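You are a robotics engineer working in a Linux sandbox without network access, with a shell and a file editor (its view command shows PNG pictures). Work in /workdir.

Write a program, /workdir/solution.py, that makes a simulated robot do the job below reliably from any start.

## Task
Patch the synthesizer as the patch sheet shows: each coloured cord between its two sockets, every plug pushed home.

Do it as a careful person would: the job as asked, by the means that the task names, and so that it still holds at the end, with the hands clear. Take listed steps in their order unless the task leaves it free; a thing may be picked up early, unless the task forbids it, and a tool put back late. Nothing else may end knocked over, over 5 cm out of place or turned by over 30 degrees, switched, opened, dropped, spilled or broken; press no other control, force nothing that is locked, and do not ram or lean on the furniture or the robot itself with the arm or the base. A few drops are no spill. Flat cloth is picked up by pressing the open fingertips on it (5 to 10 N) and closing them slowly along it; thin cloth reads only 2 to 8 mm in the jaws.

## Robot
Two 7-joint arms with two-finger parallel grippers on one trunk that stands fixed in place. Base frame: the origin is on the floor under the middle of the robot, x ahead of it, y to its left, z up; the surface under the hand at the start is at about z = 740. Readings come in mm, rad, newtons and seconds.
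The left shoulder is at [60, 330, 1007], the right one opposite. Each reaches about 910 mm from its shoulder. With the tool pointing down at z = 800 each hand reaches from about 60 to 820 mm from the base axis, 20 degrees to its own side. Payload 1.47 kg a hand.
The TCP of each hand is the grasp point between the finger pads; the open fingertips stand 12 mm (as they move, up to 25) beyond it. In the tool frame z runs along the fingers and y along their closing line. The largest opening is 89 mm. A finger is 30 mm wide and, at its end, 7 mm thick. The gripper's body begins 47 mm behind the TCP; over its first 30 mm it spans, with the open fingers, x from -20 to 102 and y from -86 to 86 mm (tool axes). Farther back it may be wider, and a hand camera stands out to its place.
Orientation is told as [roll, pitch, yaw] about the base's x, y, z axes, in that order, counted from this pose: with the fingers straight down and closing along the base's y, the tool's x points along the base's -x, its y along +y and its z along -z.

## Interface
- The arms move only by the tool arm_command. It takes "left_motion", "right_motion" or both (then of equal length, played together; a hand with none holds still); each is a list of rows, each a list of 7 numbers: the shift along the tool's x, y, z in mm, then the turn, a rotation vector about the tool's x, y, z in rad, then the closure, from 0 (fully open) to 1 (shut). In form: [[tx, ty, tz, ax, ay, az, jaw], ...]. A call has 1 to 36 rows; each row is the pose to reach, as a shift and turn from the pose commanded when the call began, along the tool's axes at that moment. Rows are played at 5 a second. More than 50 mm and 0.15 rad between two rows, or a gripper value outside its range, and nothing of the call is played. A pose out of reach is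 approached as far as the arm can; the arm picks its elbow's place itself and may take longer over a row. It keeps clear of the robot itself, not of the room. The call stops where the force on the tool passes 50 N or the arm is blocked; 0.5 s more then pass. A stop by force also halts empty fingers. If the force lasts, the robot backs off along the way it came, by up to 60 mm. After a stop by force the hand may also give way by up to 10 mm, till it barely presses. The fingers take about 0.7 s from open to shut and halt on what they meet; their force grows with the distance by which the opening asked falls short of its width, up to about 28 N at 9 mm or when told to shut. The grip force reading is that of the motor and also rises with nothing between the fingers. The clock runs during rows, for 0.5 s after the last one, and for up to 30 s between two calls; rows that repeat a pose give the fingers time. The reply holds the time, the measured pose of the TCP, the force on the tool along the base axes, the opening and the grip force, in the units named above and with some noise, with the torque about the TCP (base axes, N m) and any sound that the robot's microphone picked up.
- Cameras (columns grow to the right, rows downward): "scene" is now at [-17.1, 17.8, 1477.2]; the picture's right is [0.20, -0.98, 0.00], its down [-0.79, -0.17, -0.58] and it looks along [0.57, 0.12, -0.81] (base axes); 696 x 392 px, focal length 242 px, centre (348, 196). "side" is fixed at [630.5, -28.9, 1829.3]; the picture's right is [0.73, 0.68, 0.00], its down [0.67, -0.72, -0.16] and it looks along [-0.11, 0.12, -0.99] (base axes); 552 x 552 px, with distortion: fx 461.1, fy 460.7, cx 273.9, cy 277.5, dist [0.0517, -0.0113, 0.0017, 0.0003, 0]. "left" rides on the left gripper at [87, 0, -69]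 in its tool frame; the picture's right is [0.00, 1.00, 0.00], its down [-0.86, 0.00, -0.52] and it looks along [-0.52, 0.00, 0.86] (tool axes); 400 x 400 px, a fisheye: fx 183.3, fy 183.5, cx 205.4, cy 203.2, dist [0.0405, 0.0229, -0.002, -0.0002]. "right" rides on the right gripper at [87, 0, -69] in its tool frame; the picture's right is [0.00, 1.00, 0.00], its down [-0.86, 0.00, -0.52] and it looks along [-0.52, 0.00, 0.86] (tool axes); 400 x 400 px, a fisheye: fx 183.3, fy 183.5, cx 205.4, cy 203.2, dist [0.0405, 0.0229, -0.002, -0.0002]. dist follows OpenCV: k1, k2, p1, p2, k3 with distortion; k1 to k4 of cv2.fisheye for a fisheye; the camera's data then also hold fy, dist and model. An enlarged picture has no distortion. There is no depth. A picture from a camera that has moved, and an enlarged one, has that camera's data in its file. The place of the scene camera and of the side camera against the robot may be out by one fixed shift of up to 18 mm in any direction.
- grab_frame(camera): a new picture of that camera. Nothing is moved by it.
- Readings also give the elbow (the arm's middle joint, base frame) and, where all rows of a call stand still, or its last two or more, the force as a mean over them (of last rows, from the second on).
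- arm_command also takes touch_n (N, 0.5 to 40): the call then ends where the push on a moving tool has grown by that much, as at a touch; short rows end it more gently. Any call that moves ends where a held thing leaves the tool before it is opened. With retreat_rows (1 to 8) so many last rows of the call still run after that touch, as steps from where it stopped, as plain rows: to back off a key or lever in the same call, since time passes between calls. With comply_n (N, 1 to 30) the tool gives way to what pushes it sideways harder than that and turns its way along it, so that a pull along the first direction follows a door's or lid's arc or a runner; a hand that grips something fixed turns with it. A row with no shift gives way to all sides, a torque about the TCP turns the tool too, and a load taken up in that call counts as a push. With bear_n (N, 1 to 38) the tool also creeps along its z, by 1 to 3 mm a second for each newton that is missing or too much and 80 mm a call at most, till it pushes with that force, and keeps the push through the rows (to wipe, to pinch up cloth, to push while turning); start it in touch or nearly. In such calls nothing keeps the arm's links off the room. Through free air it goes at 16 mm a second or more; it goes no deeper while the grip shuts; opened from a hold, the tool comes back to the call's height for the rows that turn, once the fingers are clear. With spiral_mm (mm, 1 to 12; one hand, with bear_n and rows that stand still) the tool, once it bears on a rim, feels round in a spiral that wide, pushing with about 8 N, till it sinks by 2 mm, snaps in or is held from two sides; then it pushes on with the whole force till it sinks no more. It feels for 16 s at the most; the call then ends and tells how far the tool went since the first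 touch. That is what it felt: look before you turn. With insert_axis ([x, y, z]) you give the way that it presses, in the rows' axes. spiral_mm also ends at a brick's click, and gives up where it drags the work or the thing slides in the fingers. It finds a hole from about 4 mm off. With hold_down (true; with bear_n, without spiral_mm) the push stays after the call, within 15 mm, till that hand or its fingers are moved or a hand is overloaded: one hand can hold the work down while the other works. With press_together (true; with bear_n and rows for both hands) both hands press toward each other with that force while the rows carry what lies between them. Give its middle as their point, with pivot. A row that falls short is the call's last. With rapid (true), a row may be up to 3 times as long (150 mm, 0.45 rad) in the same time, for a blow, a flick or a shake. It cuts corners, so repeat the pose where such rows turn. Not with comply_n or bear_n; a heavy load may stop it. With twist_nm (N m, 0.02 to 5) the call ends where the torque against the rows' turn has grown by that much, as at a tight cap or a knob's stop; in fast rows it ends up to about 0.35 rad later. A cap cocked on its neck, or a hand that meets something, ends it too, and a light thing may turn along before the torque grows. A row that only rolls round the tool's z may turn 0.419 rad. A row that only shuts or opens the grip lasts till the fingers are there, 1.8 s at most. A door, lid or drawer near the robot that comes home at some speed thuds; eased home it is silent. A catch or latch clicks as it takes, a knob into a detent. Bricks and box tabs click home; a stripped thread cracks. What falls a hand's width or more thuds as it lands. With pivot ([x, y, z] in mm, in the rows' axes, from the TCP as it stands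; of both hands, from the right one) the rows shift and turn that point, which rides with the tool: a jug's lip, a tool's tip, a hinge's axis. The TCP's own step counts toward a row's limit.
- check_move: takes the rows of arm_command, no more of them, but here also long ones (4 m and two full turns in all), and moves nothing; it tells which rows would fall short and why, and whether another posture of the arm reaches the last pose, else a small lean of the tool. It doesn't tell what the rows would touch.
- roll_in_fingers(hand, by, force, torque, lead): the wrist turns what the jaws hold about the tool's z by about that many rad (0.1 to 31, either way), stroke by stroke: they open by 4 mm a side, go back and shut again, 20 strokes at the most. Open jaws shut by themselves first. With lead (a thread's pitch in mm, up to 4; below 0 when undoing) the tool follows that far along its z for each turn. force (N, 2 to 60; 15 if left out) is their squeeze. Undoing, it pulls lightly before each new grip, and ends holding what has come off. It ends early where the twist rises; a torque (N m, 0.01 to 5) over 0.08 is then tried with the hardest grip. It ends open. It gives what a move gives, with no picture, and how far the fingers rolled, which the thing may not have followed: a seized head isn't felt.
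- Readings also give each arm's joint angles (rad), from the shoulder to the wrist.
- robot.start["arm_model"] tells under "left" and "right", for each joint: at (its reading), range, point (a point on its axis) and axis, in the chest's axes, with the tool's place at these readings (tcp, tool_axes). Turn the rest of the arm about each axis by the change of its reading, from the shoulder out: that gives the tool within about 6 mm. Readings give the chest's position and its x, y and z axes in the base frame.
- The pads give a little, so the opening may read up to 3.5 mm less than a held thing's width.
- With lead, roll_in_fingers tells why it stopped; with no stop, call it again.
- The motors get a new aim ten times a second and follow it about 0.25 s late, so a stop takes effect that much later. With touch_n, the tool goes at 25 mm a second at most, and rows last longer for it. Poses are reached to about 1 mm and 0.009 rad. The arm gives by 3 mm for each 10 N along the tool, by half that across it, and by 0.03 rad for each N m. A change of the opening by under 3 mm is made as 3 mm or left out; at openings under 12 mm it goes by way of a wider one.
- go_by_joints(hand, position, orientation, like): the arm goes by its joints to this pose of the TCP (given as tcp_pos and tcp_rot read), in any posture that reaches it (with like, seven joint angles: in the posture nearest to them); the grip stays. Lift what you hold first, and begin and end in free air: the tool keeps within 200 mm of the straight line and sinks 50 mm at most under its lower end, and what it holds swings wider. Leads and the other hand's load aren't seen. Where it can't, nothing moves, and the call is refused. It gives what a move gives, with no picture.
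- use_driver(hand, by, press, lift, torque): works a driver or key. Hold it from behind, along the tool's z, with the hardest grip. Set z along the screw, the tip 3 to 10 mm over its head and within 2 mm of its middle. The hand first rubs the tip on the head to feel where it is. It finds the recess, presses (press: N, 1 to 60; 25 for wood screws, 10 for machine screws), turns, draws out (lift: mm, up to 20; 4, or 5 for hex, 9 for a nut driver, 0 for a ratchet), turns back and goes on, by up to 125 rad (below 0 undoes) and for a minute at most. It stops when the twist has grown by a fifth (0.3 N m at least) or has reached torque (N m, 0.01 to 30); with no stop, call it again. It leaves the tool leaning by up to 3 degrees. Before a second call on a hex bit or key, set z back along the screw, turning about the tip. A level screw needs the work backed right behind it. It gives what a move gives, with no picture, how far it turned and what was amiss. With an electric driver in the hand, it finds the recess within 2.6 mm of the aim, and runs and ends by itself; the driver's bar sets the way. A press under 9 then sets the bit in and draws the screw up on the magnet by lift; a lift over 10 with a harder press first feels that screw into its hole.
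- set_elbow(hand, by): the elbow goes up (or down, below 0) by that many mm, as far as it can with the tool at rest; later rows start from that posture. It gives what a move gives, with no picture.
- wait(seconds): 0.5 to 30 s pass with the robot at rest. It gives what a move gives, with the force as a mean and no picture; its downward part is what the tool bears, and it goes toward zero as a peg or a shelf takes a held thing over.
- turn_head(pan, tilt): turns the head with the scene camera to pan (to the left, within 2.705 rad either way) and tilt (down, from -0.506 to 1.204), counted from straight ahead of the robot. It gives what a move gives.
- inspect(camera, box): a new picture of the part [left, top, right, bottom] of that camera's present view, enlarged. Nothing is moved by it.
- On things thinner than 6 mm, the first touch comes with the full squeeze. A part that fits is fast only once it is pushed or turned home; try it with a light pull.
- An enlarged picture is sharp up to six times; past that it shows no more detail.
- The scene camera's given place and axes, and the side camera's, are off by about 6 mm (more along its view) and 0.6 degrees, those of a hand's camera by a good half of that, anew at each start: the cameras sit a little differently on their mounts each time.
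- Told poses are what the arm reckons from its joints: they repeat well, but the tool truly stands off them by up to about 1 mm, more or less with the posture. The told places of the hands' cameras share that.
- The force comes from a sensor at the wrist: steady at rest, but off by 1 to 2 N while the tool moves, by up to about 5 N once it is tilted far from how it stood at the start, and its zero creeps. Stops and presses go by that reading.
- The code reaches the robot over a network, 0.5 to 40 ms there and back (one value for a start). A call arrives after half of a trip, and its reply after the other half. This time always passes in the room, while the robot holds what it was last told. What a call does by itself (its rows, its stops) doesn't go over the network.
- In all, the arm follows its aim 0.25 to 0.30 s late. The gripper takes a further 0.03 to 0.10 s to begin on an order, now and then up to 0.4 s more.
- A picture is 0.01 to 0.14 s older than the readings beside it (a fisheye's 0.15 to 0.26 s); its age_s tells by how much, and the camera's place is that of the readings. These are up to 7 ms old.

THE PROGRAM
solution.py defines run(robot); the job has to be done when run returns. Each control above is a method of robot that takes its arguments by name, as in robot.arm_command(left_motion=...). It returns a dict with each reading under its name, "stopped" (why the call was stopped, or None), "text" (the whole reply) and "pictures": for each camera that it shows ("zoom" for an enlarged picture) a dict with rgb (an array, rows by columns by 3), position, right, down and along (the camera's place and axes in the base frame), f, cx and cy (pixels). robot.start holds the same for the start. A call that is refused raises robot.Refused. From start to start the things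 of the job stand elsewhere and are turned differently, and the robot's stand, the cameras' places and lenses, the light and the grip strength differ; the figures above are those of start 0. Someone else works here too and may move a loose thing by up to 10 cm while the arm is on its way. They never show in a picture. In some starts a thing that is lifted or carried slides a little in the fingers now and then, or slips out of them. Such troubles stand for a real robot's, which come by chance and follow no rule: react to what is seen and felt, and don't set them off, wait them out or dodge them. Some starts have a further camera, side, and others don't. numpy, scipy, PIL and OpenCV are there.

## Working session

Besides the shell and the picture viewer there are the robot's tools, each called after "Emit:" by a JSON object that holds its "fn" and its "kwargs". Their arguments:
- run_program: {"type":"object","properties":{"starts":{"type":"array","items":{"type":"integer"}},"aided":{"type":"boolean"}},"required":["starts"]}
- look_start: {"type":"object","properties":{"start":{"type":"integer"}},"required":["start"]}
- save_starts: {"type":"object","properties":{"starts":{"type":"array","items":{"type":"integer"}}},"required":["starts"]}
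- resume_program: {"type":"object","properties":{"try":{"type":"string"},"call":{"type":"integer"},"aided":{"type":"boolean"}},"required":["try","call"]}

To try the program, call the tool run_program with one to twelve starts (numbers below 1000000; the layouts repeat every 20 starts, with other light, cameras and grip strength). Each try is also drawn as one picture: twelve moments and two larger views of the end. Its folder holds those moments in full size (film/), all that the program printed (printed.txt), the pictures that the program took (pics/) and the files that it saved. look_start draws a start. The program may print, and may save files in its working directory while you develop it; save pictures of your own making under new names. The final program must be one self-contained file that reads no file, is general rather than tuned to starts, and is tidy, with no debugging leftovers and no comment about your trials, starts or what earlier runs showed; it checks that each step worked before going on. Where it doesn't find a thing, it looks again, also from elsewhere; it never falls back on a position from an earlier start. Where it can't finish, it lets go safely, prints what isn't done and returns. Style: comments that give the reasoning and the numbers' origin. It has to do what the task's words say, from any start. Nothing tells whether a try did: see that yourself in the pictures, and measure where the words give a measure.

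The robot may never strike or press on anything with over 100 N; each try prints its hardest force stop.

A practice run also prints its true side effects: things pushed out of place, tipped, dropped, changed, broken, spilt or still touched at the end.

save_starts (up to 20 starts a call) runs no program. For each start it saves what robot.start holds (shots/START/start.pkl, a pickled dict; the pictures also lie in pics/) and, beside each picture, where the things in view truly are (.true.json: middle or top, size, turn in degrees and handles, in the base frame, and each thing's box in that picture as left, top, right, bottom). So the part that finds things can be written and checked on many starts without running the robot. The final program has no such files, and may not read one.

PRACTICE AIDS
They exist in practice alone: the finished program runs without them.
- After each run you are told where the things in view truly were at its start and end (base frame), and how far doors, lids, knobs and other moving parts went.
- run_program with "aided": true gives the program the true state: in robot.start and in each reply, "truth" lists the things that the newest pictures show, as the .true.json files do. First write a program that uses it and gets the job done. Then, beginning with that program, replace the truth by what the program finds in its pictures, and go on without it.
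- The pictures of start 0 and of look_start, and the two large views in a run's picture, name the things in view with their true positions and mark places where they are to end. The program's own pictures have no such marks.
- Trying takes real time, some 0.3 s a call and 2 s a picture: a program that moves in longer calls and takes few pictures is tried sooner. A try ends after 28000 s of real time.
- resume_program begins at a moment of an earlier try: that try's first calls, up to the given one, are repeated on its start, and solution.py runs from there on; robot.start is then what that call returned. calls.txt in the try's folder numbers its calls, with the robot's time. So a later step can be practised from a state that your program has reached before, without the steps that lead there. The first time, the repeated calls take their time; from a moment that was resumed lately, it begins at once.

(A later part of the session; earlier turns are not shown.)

Emit:
{"fn": "run_program", "kwargs": {"starts": [0,1,2,3,4,5,6,7,10,11,13,16], "aided": true}}

```text
start 0: the program ran to its end; ended at 1212 s after 642 calls; force stops 0; side effects: none; picture: runs/028_start0/film.png
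truly, at the start (base frame, mm): white patch cord middle [671.0, -214.0, 743.0]; white patch plug middle [569.0, -189.0, 747.0], turned -93.0 degrees; white patch plug middle [567.0, -229.0, 747.0], turned -93.0 degrees; red patch cord middle [502.0, 272.0, 743.0]; red patch plug middle [398.0, 284.0, 747.0], turned -85.0 degrees; red patch plug middle [402.0, 245.0, 747.0], turned -86.0 degrees; yellow patch cord middle [500.0, -306.0, 743.0]; yellow patch plug middle [407.0, -260.0, 747.0], turned -105.0 degrees; yellow patch plug middle [396.0, -298.0, 747.0], turned -105.0 degrees; blue patch cord middle [511.0, 201.0, 743.0]; blue patch plug middle [407.0, 195.0, 747.0], turned -76.0 degrees; blue patch plug middle [416.0, 157.0, 747.0], turned -76.0 degrees; green patch cord middle [484.0, 529.0, 743.0]; green patch plug middle [391.0, 482.0, 747.0], turned -52.0 degrees; green patch plug middle [416.0, 451.0, 747.0], turned -52.0 degrees; orange patch cord middle [729.0, -279.0, 743.0]
truly, at the end (base frame, mm): white patch cord middle [556.0, 123.0, 853.0]; white patch plug middle [583.0, 62.0, 797.0], turned -80.0 degrees; white patch plug middle [583.0, 108.0, 795.0], turned 94.0 degrees; red patch cord middle [564.0, 35.0, 830.0]; red patch plug middle [585.0, 16.0, 796.0], turned -104.0 degrees; red patch plug middle [547.0, 61.0, 795.0], turned 47.0 degrees; yellow patch cord middle [542.0, -11.0, 883.0]; yellow patch plug middle [510.0, 60.0, 795.0], turned 156.0 degrees; yellow patch plug middle [587.0, -76.0, 795.0], turned -63.0 degrees; blue patch cord middle [520.0, 17.0, 850.0]; blue patch plug middle [586.0, -30.0, 796.0], turned -51.0 degrees; blue patch plug middle [511.0, 14.0, 795.0], turned 156.0 degrees; green patch cord middle [530.0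, -99.0, 834.0]; green patch plug middle [512.0, -31.0, 795.0], turned 144.0 degrees; green patch plug middle [588.0, -122.0, 795.0], turned -162.0 degrees; orange patch cord middle [515.0, -94.0, 817.0]
open: {}

start 1: the program ran to its end; ended at 1459 s after 758 calls; force stops 0; side effects: none; picture: runs/028_start1/film.png
truly, at the start (base frame, mm): white patch cord middle [508.0, -161.0, 743.0]; white patch plug middle [424.0, -96.0, 747.0], turned -101.0 degrees; white patch plug middle [417.0, -135.0, 747.0], turned -101.0 degrees; red patch cord middle [533.0, 329.0, 743.0]; red patch plug middle [432.0, 301.0, 747.0], turned -63.0 degrees; red patch plug middle [450.0, 265.0, 747.0], turned -63.0 degrees; yellow patch cord middle [684.0, -439.0, 743.0]; yellow patch plug middle [581.0, -424.0, 747.0], turned -87.0 degrees; yellow patch plug middle [582.0, -464.0, 747.0], turned -88.0 degrees; blue patch cord middle [512.0, 139.0, 743.0]; blue patch plug middle [409.0, 159.0, 747.0], turned -90.0 degrees; blue patch plug middle [409.0, 119.0, 747.0], turned -90.0 degrees; green patch cord middle [697.0, 505.0, 743.0]; green patch plug middle [598.0, 470.0, 747.0], turned -59.0 degrees; green patch plug middle [619.0, 436.0, 747.0], turned -59.0 degrees; orange patch cord middle [530.0, -364.0, 743.0]
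truly, at the end (base frame, mm): white patch cord middle [623.0, 88.0, 825.0]; white patch plug middle [602.0, 34.0, 795.0], turned -16.0 degrees; white patch plug middle [594.0, 80.0, 795.0], turned 53.0 degrees; red patch cord middle [587.0, 16.0, 839.0]; red patch plug middle [609.0, -11.0, 795.0], turned -161.0 degrees; red patch plug middle [565.0, 28.0, 795.0], turned -100.0 degrees; yellow patch cord middle [553.0, -53.0, 818.0]; yellow patch plug middle [624.0, -102.0, 795.0], turned 11.0 degrees; yellow patch plug middle [529.0, 22.0, 795.0], turned 137.0 degrees; blue patch cord middle [566.0, -7.0, 823.0]; blue patch plug middle [617.0, -56.0, 796.0], turned -41.0 degrees; blue patch plug middle [536.0, -23.0, 795.0], turned 108.0 degrees; green patch cord middle [604.0, -67.0, 836.0]; green patch plug middle [544.0, -68.0, 795.0], turned 64.0 degrees; green patch plug middle [632.0, -147.0, 796.0], turned 77.0 degrees; orange patch cord middle [601.0, -110.0, 835.0]
Trying again: the left hand did not get where it was sent (stopped in row 16 (left hand): the held thing left the tool; the comma)
open: {}

start 2: the program ran to its end; ended at 1617 s after 966 calls; force stops 0; side effects: none; picture: runs/028_start2/film.png
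truly, at the start (base frame, mm): white patch cord middle [661.0, -129.0, 743.0]; white patch plug middle [557.0, -138.0, 747.0], turned -74.0 degrees; white patch plug middle [568.0, -176.0, 747.0], turned -74.0 degrees; red patch cord middle [568.0, 324.0, 743.0]; red patch plug middle [464.0, 312.0, 747.0], turned -72.0 degrees; red patch plug middle [476.0, 274.0, 747.0], turned -72.0 degrees; yellow patch cord middle [633.0, -399.0, 743.0]; yellow patch plug middle [561.0, -324.0, 747.0], turned -125.0 degrees; yellow patch plug middle [538.0, -356.0, 747.0], turned -125.0 degrees; blue patch cord middle [793.0, 263.0, 743.0]; blue patch plug middle [703.0, 274.0, 747.0], turned -89.0 degrees; blue patch plug middle [704.0, 234.0, 747.0], turned -89.0 degrees; green patch cord middle [734.0, 516.0, 743.0]; green patch plug middle [633.0, 543.0, 747.0], turned -94.0 degrees; green patch plug middle [630.0, 504.0, 747.0], turned -94.0 degrees; orange patch cord middle [682.0, -257.0, 743.0]
truly, at the end (base frame, mm): white patch cord middle [560.0, 155.0, 859.0]; white patch plug middle [602.0, 118.0, 795.0], turned -83.0 degrees; white patch plug middle [600.0, 164.0, 796.0], turned 166.0 degrees; red patch cord middle [548.0, 81.0, 820.0]; red patch plug middle [565.0, 117.0, 796.0], turned 33.0 degrees; red patch plug middle [604.0, 72.0, 796.0], turned 122.0 degrees; yellow patch cord middle [545.0, 36.0, 826.0]; yellow patch plug middle [608.0, -20.0, 796.0], turned -18.0 degrees; yellow patch plug middle [528.0, 115.0, 795.0], turned 159.0 degrees; blue patch cord middle [566.0, 81.0, 874.0]; blue patch plug middle [530.0, 69.0, 795.0], turned -107.0 degrees; blue patch plug middle [606.0, 26.0, 796.0], turned 80.0 degrees; green patch cord middle [595.0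, 10.0, 836.0]; green patch plug middle [532.0, 23.0, 795.0], turned 67.0 degrees; green patch plug middle [610.0, -66.0, 796.0], turned 68.0 degrees; orange patch cord middle [590.0, -30.0, 830.0]
open: {}

start 3: the program ran to its end; ended at 2036 s after 996 calls; force stops 1, the hardest at 58 N; side effects: none; picture: runs/028_start3/film.png
truly, at the start (base frame, mm): white patch cord middle [671.0, -218.0, 743.0]; white patch plug middle [572.0, -184.0, 747.0], turned -98.0 degrees; white patch plug middle [566.0, -224.0, 747.0], turned -98.0 degrees; red patch cord middle [820.0, 281.0, 743.0]; red patch plug middle [723.0, 321.0, 747.0], turned -101.0 degrees; red patch plug middle [715.0, 282.0, 747.0], turned -101.0 degrees; yellow patch cord middle [647.0, -320.0, 743.0]; yellow patch plug middle [542.0, -328.0, 747.0], turned -60.0 degrees; yellow patch plug middle [562.0, -362.0, 747.0], turned -60.0 degrees; blue patch cord middle [677.0, 246.0, 743.0]; blue patch plug middle [576.0, 274.0, 747.0], turned -94.0 degrees; blue patch plug middle [573.0, 234.0, 747.0], turned -94.0 degrees; green patch cord middle [607.0, 413.0, 743.0]; green patch plug middle [503.0, 421.0, 747.0], turned -83.0 degrees; green patch plug middle [508.0, 381.0, 747.0], turned -83.0 degrees; orange patch cord middle [775.0, -292.0, 743.0]
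truly, at the end (base frame, mm): white patch cord middle [586.0, -320.0, 743.0]; white patch plug middle [496.0, -372.0, 747.0], turned -47.0 degrees; white patch plug middle [509.0, -386.0, 747.0], turned -62.0 degrees; red patch cord middle [396.0, -37.0, 814.0]; red patch plug middle [411.0, -25.0, 747.0], turned -90.0 degrees; red patch plug middle [432.0, -114.0, 795.0], turned -48.0 degrees; yellow patch cord middle [397.0, -197.0, 830.0]; yellow patch plug middle [395.0, -115.0, 795.0], turned 88.0 degrees; yellow patch plug middle [470.0, -252.0, 795.0], turned -113.0 degrees; blue patch cord middle [419.0, -208.0, 818.0]; blue patch plug middle [470.0, -206.0, 795.0], turned -148.0 degrees; blue patch plug middle [395.0, -160.0, 795.0], turned 63.0 degrees; green patch cord middle [406.0, -268.0, 820.0]; green patch plug middle [470.0, -298.0, 796.0], turned -156.0 degrees; green patch plug middle [396.0, -207.0, 796.0], turned 114.0 degrees; orange patch cord middle [383.0, -271.0, 853.0]
A purple plug has left its socket.
A blue plug has left its socket.
A blue plug has left its socket.
A green plug has left its socket.
A green plug has left its socket.
A yellow plug has left its socket.
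A yellow plug has left its socket.
A orange plug has left its socket.
A orange plug has left its socket.
Trying again: the right hand holds 0.0 mm, not the red plug's 14.0
Trying again: the right hand did not get where it was sent (stopped in row 2 (right hand): the force on the tool passed its limit )
Trying again: the white plug is no longer where it lay
Trying again: the green plug is no longer where it lay
Trying again: the left hand did not get where it was sent (it fell short)
Trying again: the orange plug is not seen clearly
Trying again: the fingers met something beside the red plug
Trying again: the fingers met something beside the red plug
Trying again: the red plug lies where no hand can take it
Trying again: the red plug is not seen clearly
Trying again: the red plug is not seen clearly
Trying again: the fingers met something beside the red plug
open: {'white': [(0, 0), (0, 1)], 'red': [(0, 2)], 'orange': [(1, 4), (1, 5)], 'yellow': [(0, 4), (2, 1)], 'green': [(0, 5), (2, 3)], 'blue': [(0, 3), (2, 2)], 'purple': [(1, 0), (1, 3)]}

start 4: the program ran to its end; ended at 1356 s after 713 calls; force stops 1, the hardest at 50 N; side effects: none; picture: runs/028_start4/film.png
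truly, at the start (base frame, mm): white patch cord middle [636.0, -229.0, 743.0]; white patch plug middle [539.0, -190.0, 747.0], turned -100.0 degrees; white patch plug middle [531.0, -230.0, 747.0], turned -101.0 degrees; red patch cord middle [610.0, 316.0, 743.0]; red patch plug middle [506.0, 325.0, 747.0], turned -84.0 degrees; red patch plug middle [511.0, 284.0, 747.0], turned -83.0 degrees; yellow patch cord middle [637.0, -467.0, 743.0]; yellow patch plug middle [563.0, -394.0, 747.0], turned -124.0 degrees; yellow patch plug middle [541.0, -427.0, 747.0], turned -124.0 degrees; blue patch cord middle [487.0, 123.0, 743.0]; blue patch plug middle [402.0, 125.0, 747.0], turned -106.0 degrees; blue patch plug middle [391.0, 87.0, 747.0], turned -106.0 degrees; green patch cord middle [502.0, 393.0, 743.0]; green patch plug middle [399.0, 412.0, 747.0], turned -89.0 degrees; green patch plug middle [400.0, 372.0, 747.0], turned -89.0 degrees; orange patch cord middle [711.0, -338.0, 743.0]
truly, at the end (base frame, mm): white patch cord middle [530.0, 109.0, 862.0]; white patch plug middle [578.0, 74.0, 796.0], turned -35.0 degrees; white patch plug middle [570.0, 119.0, 796.0], turned 163.0 degrees; red patch cord middle [519.0, 39.0, 847.0]; red patch plug middle [542.0, 67.0, 795.0], turned 50.0 degrees; red patch plug middle [587.0, 28.0, 795.0], turned 153.0 degrees; yellow patch cord middle [522.0, -18.0, 836.0]; yellow patch plug middle [603.0, -62.0, 796.0], turned -20.0 degrees; yellow patch plug middle [506.0, 60.0, 795.0], turned 149.0 degrees; blue patch cord middle [533.0, -30.0, 812.0]; blue patch plug middle [514.0, 15.0, 795.0], turned -178.0 degrees; blue patch plug middle [595.0, -17.0, 795.0], turned 13.0 degrees; green patch cord middle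 [558.0, -76.0, 840.0]; green patch plug middle [612.0, -108.0, 795.0], turned 48.0 degrees; green patch plug middle [522.0, -30.0, 795.0], turned 69.0 degrees; orange patch cord middle [538.0, -104.0, 826.0]
Trying again: the fingers met something beside the green plug
open: {}

start 5: the program ran to its end; ended at 1428 s after 729 calls; force stops 0; side effects: none; picture: runs/028_start5/film.png
truly, at the start (base frame, mm): white patch cord middle [607.0, -214.0, 743.0]; white patch plug middle [523.0, -152.0, 747.0], turned -115.0 degrees; white patch plug middle [506.0, -189.0, 747.0], turned -115.0 degrees; red patch cord middle [649.0, 378.0, 744.0]; red patch plug middle [549.0, 342.0, 747.0], turned -60.0 degrees; red patch plug middle [573.0, 308.0, 747.0], turned -61.0 degrees; yellow patch cord middle [620.0, -329.0, 743.0]; yellow patch plug middle [520.0, -299.0, 747.0], turned -96.0 degrees; yellow patch plug middle [516.0, -338.0, 747.0], turned -96.0 degrees; blue patch cord middle [632.0, 212.0, 743.0]; blue patch plug middle [527.0, 215.0, 747.0], turned -80.0 degrees; blue patch plug middle [534.0, 175.0, 747.0], turned -80.0 degrees; green patch cord middle [654.0, 414.0, 744.0]; green patch plug middle [554.0, 442.0, 747.0], turned -93.0 degrees; green patch plug middle [550.0, 406.0, 747.0], turned -96.0 degrees; orange patch cord middle [779.0, -281.0, 743.0]
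truly, at the end (base frame, mm): white patch cord middle [645.0, 84.0, 853.0]; white patch plug middle [688.0, 88.0, 796.0], turned 93.0 degrees; white patch plug middle [686.0, 134.0, 797.0], turned -127.0 degrees; red patch cord middle [632.0, 40.0, 826.0]; red patch plug middle [650.0, 87.0, 795.0], turned 63.0 degrees; red patch plug middle [688.0, 42.0, 799.0], turned -178.0 degrees; yellow patch cord middle [617.0, 4.0, 860.0]; yellow patch plug middle [613.0, 86.0, 795.0], turned 149.0 degrees; yellow patch plug middle [691.0, -50.0, 796.0], turned -77.0 degrees; blue patch cord middle [674.0, 40.0, 819.0]; blue patch plug middle [690.0, -4.0, 795.0], turned -140.0 degrees; blue patch plug middle [615.0, 40.0, 795.0], turned 38.0 degrees; green patch cord middle [677.0, -22.0, 857.0]; green patch plug middle [692.0, -96.0, 795.0], turned -38.0 degrees; green patch plug middle [616.0, -6.0, 796.0], turned -115.0 degrees; orange patch cord middle [615.0, -43.0, 857.0]
Trying again: the fingers met something beside the green plug
Trying again: the left hand did not get where it was sent (stopped in row 8 (left hand): the held thing left the tool; the comman)
open: {}

start 6: the program ran to its end; ended at 1788 s after 994 calls; force stops 0; side effects: none; picture: runs/028_start6/film.png
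truly, at the start (base frame, mm): white patch cord middle [662.0, -374.0, 743.0]; white patch plug middle [565.0, -336.0, 747.0], turned -100.0 degrees; white patch plug middle [558.0, -375.0, 747.0], turned -100.0 degrees; red patch cord middle [554.0, 204.0, 744.0]; red patch plug middle [458.0, 157.0, 747.0], turned -56.0 degrees; red patch plug middle [484.0, 130.0, 747.0], turned -55.0 degrees; yellow patch cord middle [636.0, -615.0, 743.0]; yellow patch plug middle [561.0, -542.0, 747.0], turned -124.0 degrees; yellow patch plug middle [539.0, -575.0, 747.0], turned -124.0 degrees; blue patch cord middle [675.0, 43.0, 743.0]; blue patch plug middle [586.0, 97.0, 747.0], turned -110.0 degrees; blue patch plug middle [572.0, 60.0, 747.0], turned -110.0 degrees; green patch cord middle [546.0, 242.0, 745.0]; green patch plug middle [479.0, 320.0, 747.0], turned -124.0 degrees; green patch plug middle [438.0, 268.0, 747.0], turned -112.0 degrees; orange patch cord middle [734.0, -393.0, 745.0]
truly, at the end (base frame, mm): white patch cord middle [609.0, -77.0, 820.0]; white patch plug middle [595.0, -60.0, 796.0], turned 62.0 degrees; white patch plug middle [565.0, -95.0, 795.0], turned 27.0 degrees; red patch cord middle [534.0, -56.0, 839.0]; red patch plug middle [535.0, -129.0, 795.0], turned -112.0 degrees; red patch plug middle [537.0, -70.0, 796.0], turned -16.0 degrees; yellow patch cord middle [483.0, -126.0, 810.0]; yellow patch plug middle [510.0, -46.0, 796.0], turned 86.0 degrees; yellow patch plug middle [475.0, -199.0, 796.0], turned 155.0 degrees; blue patch cord middle [494.0, -99.0, 885.0]; blue patch plug middle [479.0, -81.0, 795.0], turned 21.0 degrees; blue patch plug middle [505.0, -164.0, 796.0], turned 125.0 degrees; green patch cord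 middle [288.0, -146.0, 775.0]; green patch plug middle [219.0, -130.0, 640.0], turned 32.0 degrees; green patch plug middle [388.0, -185.0, 796.0], turned 164.0 degrees; orange patch cord middle [433.0, -232.0, 815.0]
A green plug has left its socket.
Trying again: the left hand did not get where it was sent (stopped in row 7 (left hand): the held thing left the tool; the comman)
Trying again: the left hand did not get where it was sent (stopped in row 13 (left hand): the held thing left the tool; the comma)
A red plug has left its socket.
A red plug has left its socket.
A yellow plug has left its socket.
A yellow plug has left its socket.
A purple plug has left its socket.
A purple plug has left its socket.
A orange plug has left its socket.
A orange plug has left its socket.
A blue plug has left its socket.
A blue plug has left its socket.
Trying again: the left hand did not get where it was sent (stopped in row 14 (left hand): the held thing left the tool; the comma)
Trying again: the left hand did not get where it was sent (it fell short)
Trying again: the orange plug is not seen clearly
Trying again: the left hand did not get where it was sent (stopped in row 13 (left hand): the held thing left the tool; the comma)
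Trying again: the orange plug is not seen clearly
Trying again: the left hand did not get where it was sent (stopped in row 12 (left hand): the held thing left the tool; the comma)
Trying again: the left hand did not get where it was sent (stopped in row 12 (left hand): the held thing left the tool; the comma)
Trying again: the orange plug is not seen clearly
Trying again: the left hand did not get where it was sent (it fell short)
Trying again: the left hand did not get where it was sent (it fell short)
Trying again: the left hand did not get where it was sent (it fell short)
Trying again: no plug was seen within reach
Trying again: no plug was seen within reach
open: {'red': [(0, 2), (1, 1)], 'orange': [(1, 4), (1, 5)], 'yellow': [(0, 4), (2, 1)], 'green': [(0, 5), (2, 3)], 'blue': [(0, 3), (2, 2)], 'purple': [(1, 0), (1, 3)]}

start 7: the program ran to its end; ended at 1345 s after 680 calls; force stops 0; side effects: none; picture: runs/028_start7/film.png
truly, at the start (base frame, mm): white patch cord middle [631.0, -187.0, 743.0]; white patch plug middle [542.0, -132.0, 747.0], turned -111.0 degrees; white patch plug middle [528.0, -169.0, 747.0], turned -111.0 degrees; red patch cord middle [603.0, 357.0, 743.0]; red patch plug middle [502.0, 383.0, 747.0], turned -93.0 degrees; red patch plug middle [500.0, 343.0, 747.0], turned -93.0 degrees; yellow patch cord middle [676.0, -339.0, 743.0]; yellow patch plug middle [576.0, -312.0, 747.0], turned -95.0 degrees; yellow patch plug middle [572.0, -351.0, 747.0], turned -95.0 degrees; blue patch cord middle [765.0, 272.0, 743.0]; blue patch plug middle [662.0, 293.0, 747.0], turned -91.0 degrees; blue patch plug middle [662.0, 253.0, 747.0], turned -91.0 degrees; green patch cord middle [806.0, 493.0, 743.0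]; green patch plug middle [703.0, 512.0, 747.0], turned -89.0 degrees; green patch plug middle [704.0, 472.0, 747.0], turned -89.0 degrees; orange patch cord middle [727.0, -258.0, 743.0]
truly, at the end (base frame, mm): white patch cord middle [562.0, 147.0, 840.0]; white patch plug middle [579.0, 137.0, 796.0], turned -128.0 degrees; white patch plug middle [570.0, 182.0, 795.0], turned 123.0 degrees; red patch cord middle [514.0, 103.0, 833.0]; red patch plug middle [587.0, 92.0, 795.0], turned 42.0 degrees; red patch plug middle [542.0, 131.0, 795.0], turned 68.0 degrees; yellow patch cord middle [537.0, 52.0, 825.0]; yellow patch plug middle [506.0, 124.0, 795.0], turned 114.0 degrees; yellow patch plug middle [603.0, 1.0, 796.0], turned 151.0 degrees; blue patch cord middle [547.0, 109.0, 858.0]; blue patch plug middle [514.0, 78.0, 795.0], turned -1.0 degrees; blue patch plug middle [595.0, 47.0, 795.0], turned 63.0 degrees; green patch cord middle [584.0, 28.0, 838.0]; green patch plug middle [612.0, -44.0, 795.0], turned -59.0 degrees; green patch plug middle [522.0, 33.0, 795.0], turned 156.0 degrees; orange patch cord middle [536.0, -30.0, 823.0]
open: {}

start 10: the program ran to its end; ended at 1244 s after 688 calls; force stops 0; side effects: none; picture: runs/028_start10/film.png
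truly, at the start (base frame, mm): white patch cord middle [655.0, -267.0, 743.0]; white patch plug middle [554.0, -242.0, 747.0], turned -93.0 degrees; white patch plug middle [552.0, -281.0, 747.0], turned -93.0 degrees; red patch cord middle [533.0, 203.0, 743.0]; red patch plug middle [429.0, 189.0, 747.0], turned -71.0 degrees; red patch plug middle [442.0, 151.0, 747.0], turned -71.0 degrees; yellow patch cord middle [687.0, -369.0, 743.0]; yellow patch plug middle [588.0, -402.0, 747.0], turned -61.0 degrees; yellow patch plug middle [607.0, -436.0, 747.0], turned -61.0 degrees; blue patch cord middle [731.0, 171.0, 743.0]; blue patch plug middle [628.0, 192.0, 747.0], turned -90.0 degrees; blue patch plug middle [628.0, 152.0, 747.0], turned -91.0 degrees; green patch cord middle [758.0, 476.0, 743.0]; green patch plug middle [658.0, 445.0, 747.0], turned -61.0 degrees; green patch plug middle [677.0, 410.0, 747.0], turned -61.0 degrees; orange patch cord middle [538.0, -377.0, 743.0]
truly, at the end (base frame, mm): white patch cord middle [584.0, 78.0, 863.0]; white patch plug middle [580.0, 12.0, 795.0], turned -38.0 degrees; white patch plug middle [584.0, 58.0, 795.0], turned 71.0 degrees; red patch cord middle [521.0, -19.0, 820.0]; red patch plug middle [576.0, -34.0, 795.0], turned 14.0 degrees; red patch plug middle [543.0, 15.0, 795.0], turned 111.0 degrees; yellow patch cord middle [513.0, -56.0, 827.0]; yellow patch plug middle [568.0, -125.0, 796.0], turned 33.0 degrees; yellow patch plug middle [506.0, 19.0, 795.0], turned 92.0 degrees; blue patch cord middle [508.0, -81.0, 860.0]; blue patch plug middle [502.0, -27.0, 799.0], turned -166.0 degrees; blue patch plug middle [572.0, -79.0, 796.0], turned 67.0 degrees; green patch cord middle [558.0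, -103.0, 819.0]; green patch plug middle [498.0, -73.0, 796.0], turned -79.0 degrees; green patch plug middle [564.0, -171.0, 795.0], turned 66.0 degrees; orange patch cord middle [488.0, -151.0, 842.0]
open: {}

start 11: the program ran to its end; ended at 1936 s after 998 calls; force stops 0; side effects: none; picture: runs/028_start11/film.png
truly, at the start (base frame, mm): white patch cord middle [739.0, -193.0, 743.0]; white patch plug middle [635.0, -191.0, 747.0], turned -80.0 degrees; white patch plug middle [641.0, -230.0, 747.0], turned -80.0 degrees; red patch cord middle [852.0, 341.0, 743.0]; red patch plug middle [748.0, 332.0, 747.0], turned -73.0 degrees; red patch plug middle [759.0, 294.0, 747.0], turned -73.0 degrees; yellow patch cord middle [606.0, -407.0, 743.0]; yellow patch plug middle [517.0, -352.0, 747.0], turned -111.0 degrees; yellow patch plug middle [503.0, -390.0, 747.0], turned -111.0 degrees; blue patch cord middle [690.0, 244.0, 743.0]; blue patch plug middle [594.0, 286.0, 747.0], turned -103.0 degrees; blue patch plug middle [585.0, 247.0, 747.0], turned -103.0 degrees; green patch cord middle [599.0, 416.0, 743.0]; green patch plug middle [503.0, 375.0, 747.0], turned -56.0 degrees; green patch plug middle [525.0, 343.0, 747.0], turned -56.0 degrees; orange patch cord middle [712.0, -328.0, 743.0]
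truly, at the end (base frame, mm): white patch cord middle [327.0, 19.0, 746.0]; white patch plug middle [363.0, 175.0, 747.0], turned -1.0 degrees; white patch plug middle [392.0, -89.0, 747.0], turned -89.0 degrees; red patch cord middle [633.0, 35.0, 846.0]; red patch plug middle [663.0, 82.0, 795.0], turned 68.0 degrees; red patch plug middle [686.0, 28.0, 795.0], turned 152.0 degrees; yellow patch cord middle [609.0, 25.0, 827.0]; yellow patch plug middle [659.0, -61.0, 795.0], turned 3.0 degrees; yellow patch plug middle [628.0, 93.0, 795.0], turned 115.0 degrees; blue patch cord middle [604.0, 2.0, 816.0]; blue patch plug middle [673.0, -17.0, 795.0], turned 76.0 degrees; blue patch plug middle [615.0, 49.0, 795.0], turned 69.0 degrees; green patch cord middle [659.0, -38.0, 853.0]; green patch plug middle [646.0, -105.0, 795.0], turned -130.0 degrees; green patch plug middle [602.0, 4.0, 795.0], turned 112.0 degrees; orange patch cord middle [612.0, -118.0, 843.0]
open: {'white': [(0, 0), (0, 1)]}

start 13: the program ran to its end; ended at 1318 s after 677 calls; force stops 0; side effects: none; picture: runs/028_start13/film.png
truly, at the start (base frame, mm): white patch cord middle [610.0, -214.0, 743.0]; white patch plug middle [507.0, -194.0, 747.0], turned -90.0 degrees; white patch plug middle [507.0, -234.0, 747.0], turned -90.0 degrees; red patch cord middle [718.0, 232.0, 747.0]; red patch plug middle [632.0, 284.0, 747.0], turned 53.0 degrees; red patch plug middle [619.0, 246.0, 748.0], turned 87.0 degrees; yellow patch cord middle [575.0, -369.0, 743.0]; yellow patch plug middle [471.0, -371.0, 747.0], turned -78.0 degrees; yellow patch plug middle [479.0, -410.0, 747.0], turned -78.0 degrees; blue patch cord middle [551.0, 185.0, 743.0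]; blue patch plug middle [483.0, 264.0, 747.0], turned -128.0 degrees; blue patch plug middle [458.0, 233.0, 747.0], turned -128.0 degrees; green patch cord middle [653.0, 517.0, 743.0]; green patch plug middle [549.0, 511.0, 747.0], turned -75.0 degrees; green patch plug middle [559.0, 473.0, 747.0], turned -75.0 degrees; orange patch cord middle [624.0, -314.0, 743.0]
truly, at the end (base frame, mm): white patch cord middle [516.0, 121.0, 864.0]; white patch plug middle [535.0, 59.0, 795.0], turned -85.0 degrees; white patch plug middle [535.0, 105.0, 795.0], turned 52.0 degrees; red patch cord middle [556.0, 48.0, 824.0]; red patch plug middle [498.0, 59.0, 796.0], turned -91.0 degrees; red patch plug middle [535.0, 13.0, 795.0], turned 63.0 degrees; yellow patch cord middle [468.0, -22.0, 836.0]; yellow patch plug middle [536.0, -79.0, 795.0], turned -36.0 degrees; yellow patch plug middle [461.0, 58.0, 795.0], turned 166.0 degrees; blue patch cord middle [460.0, -3.0, 872.0]; blue patch plug middle [462.0, 12.0, 795.0], turned 27.0 degrees; blue patch plug middle [536.0, -33.0, 796.0], turned 148.0 degrees; green patch cord middle [478.0, -102.0, 847.0]; green patch plug middle [536.0, -125.0, 795.0], turned 179.0 degrees; green patch plug middle [462.0, -34.0, 795.0], turned 105.0 degrees; orange patch cord middle [530.0, -89.0, 839.0]
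open: {}

start 16: the program ran to its end; ended at 2014 s after 1055 calls; force stops 1, the hardest at 50 N; side effects: pat synth was pushed out of place; picture: runs/028_start16/film.png
truly, at the start (base frame, mm): white patch cord middle [683.0, -231.0, 743.0]; white patch plug middle [579.0, -220.0, 747.0], turned -85.0 degrees; white patch plug middle [583.0, -260.0, 747.0], turned -85.0 degrees; red patch cord middle [555.0, 203.0, 743.0]; red patch plug middle [467.0, 213.0, 747.0], turned -108.0 degrees; red patch plug middle [455.0, 176.0, 747.0], turned -108.0 degrees; yellow patch cord middle [615.0, -473.0, 743.0]; yellow patch plug middle [536.0, -404.0, 747.0], turned -120.0 degrees; yellow patch plug middle [516.0, -439.0, 747.0], turned -120.0 degrees; blue patch cord middle [699.0, 151.0, 743.0]; blue patch plug middle [609.0, 205.0, 747.0], turned -110.0 degrees; blue patch plug middle [596.0, 167.0, 747.0], turned -110.0 degrees; green patch cord middle [573.0, 399.0, 743.0]; green patch plug middle [490.0, 463.0, 747.0], turned -116.0 degrees; green patch plug middle [473.0, 427.0, 747.0], turned -116.0 degrees; orange patch cord middle [639.0, -304.0, 743.0]
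truly, at the end (base frame, mm): white patch cord middle [544.0, 107.0, 792.0]; white patch plug middle [568.0, 46.0, 747.0], turned 131.0 degrees; white patch plug middle [442.0, 134.0, 747.0], turned -71.0 degrees; red patch cord middle [240.0, -160.0, 771.0]; red patch plug middle [304.0, -155.0, 818.0], turned -9.0 degrees; red patch plug middle [236.0, -152.0, 620.0], turned 162.0 degrees; yellow patch cord middle [285.0, -131.0, 860.0]; yellow patch plug middle [299.0, -74.0, 795.0], turned 58.0 degrees; yellow patch plug middle [314.0, -229.0, 795.0], turned 73.0 degrees; blue patch cord middle [461.0, 11.0, 793.0]; blue patch plug middle [425.0, 95.0, 747.0], turned -21.0 degrees; blue patch plug middle [541.0, -16.0, 747.0], turned -59.0 degrees; green patch cord middle [426.0, -49.0, 794.0]; green patch plug middle [393.0, 38.0, 747.0], turned -22.0 degrees; green patch plug middle [495.0, -61.0, 747.0], turned -45.0 degrees; orange patch cord middle [227.0, -212.0, 854.0]
Trying again: the right hand did not get where it was sent (stopped in row 11 (right hand): the force on the tool changed by as mu)
Trying again: the right hand did not get where it was sent (stopped in row 11 (right hand): the force on the tool changed by as mu)
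Trying again: the right hand did not get where it was sent (stopped in row 12 (right hand): the force on the tool changed by as mu)
Trying again: the right hand did not get where it was sent (stopped in row 12 (right hand): the force on the tool changed by as mu)
Trying again: the right hand did not get where it was sent (stopped in row 12 (right hand): the force on the tool changed by as mu)
Trying again: the right hand did not get where it was sent (stopped in row 12 (right hand): the force on the tool changed by as mu)
Trying again: the right hand is caught in a cord
A purple plug has left its socket.
A purple plug has left its socket.
A yellow plug has left its socket.
A yellow plug has left its socket.
A orange plug has left its socket.
A orange plug has left its socket.
Trying again: the right hand did not get where it was sent (stopped in row 7 (right hand): the force on the tool passed its limit )
Trying again: the right hand holds 0.0 mm, not the green plug's 14.0
Trying again: the white plug is no longer where it lay
Trying again: the right hand holds 0.0 mm, not the blue plug's 14.0
Trying again: the right hand holds 0.0 mm, not the blue plug's 14.0
Trying again: the yellow plug is no longer where it lay
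Trying again: the left hand holds 0.0 mm, not the green plug's 14.0
Trying again: the fingers met something beside the green plug
Trying again: the left hand holds 0.0 mm, not the white plug's 14.0
Trying again: the right hand holds 2.7 mm, not the white plug's 14.0
Trying again: the fingers met something beside the green plug
Trying again: the orange plug is not seen clearly
Trying again: the white plug is no longer where it lay
Trying again: the yellow plug is no longer where it lay
Trying again: the fingers met something beside the green plug
Trying again: the white plug is no longer where it lay
open: {'white': [(0, 0), (0, 1)], 'red': [(0, 2), (1, 1)], 'orange': [(1, 4), (1, 5)], 'yellow': [(0, 4), (2, 1)], 'green': [(0, 5), (2, 3)], 'blue': [(0, 3), (2, 2)], 'purple': [(1, 0), (1, 3)]}
```

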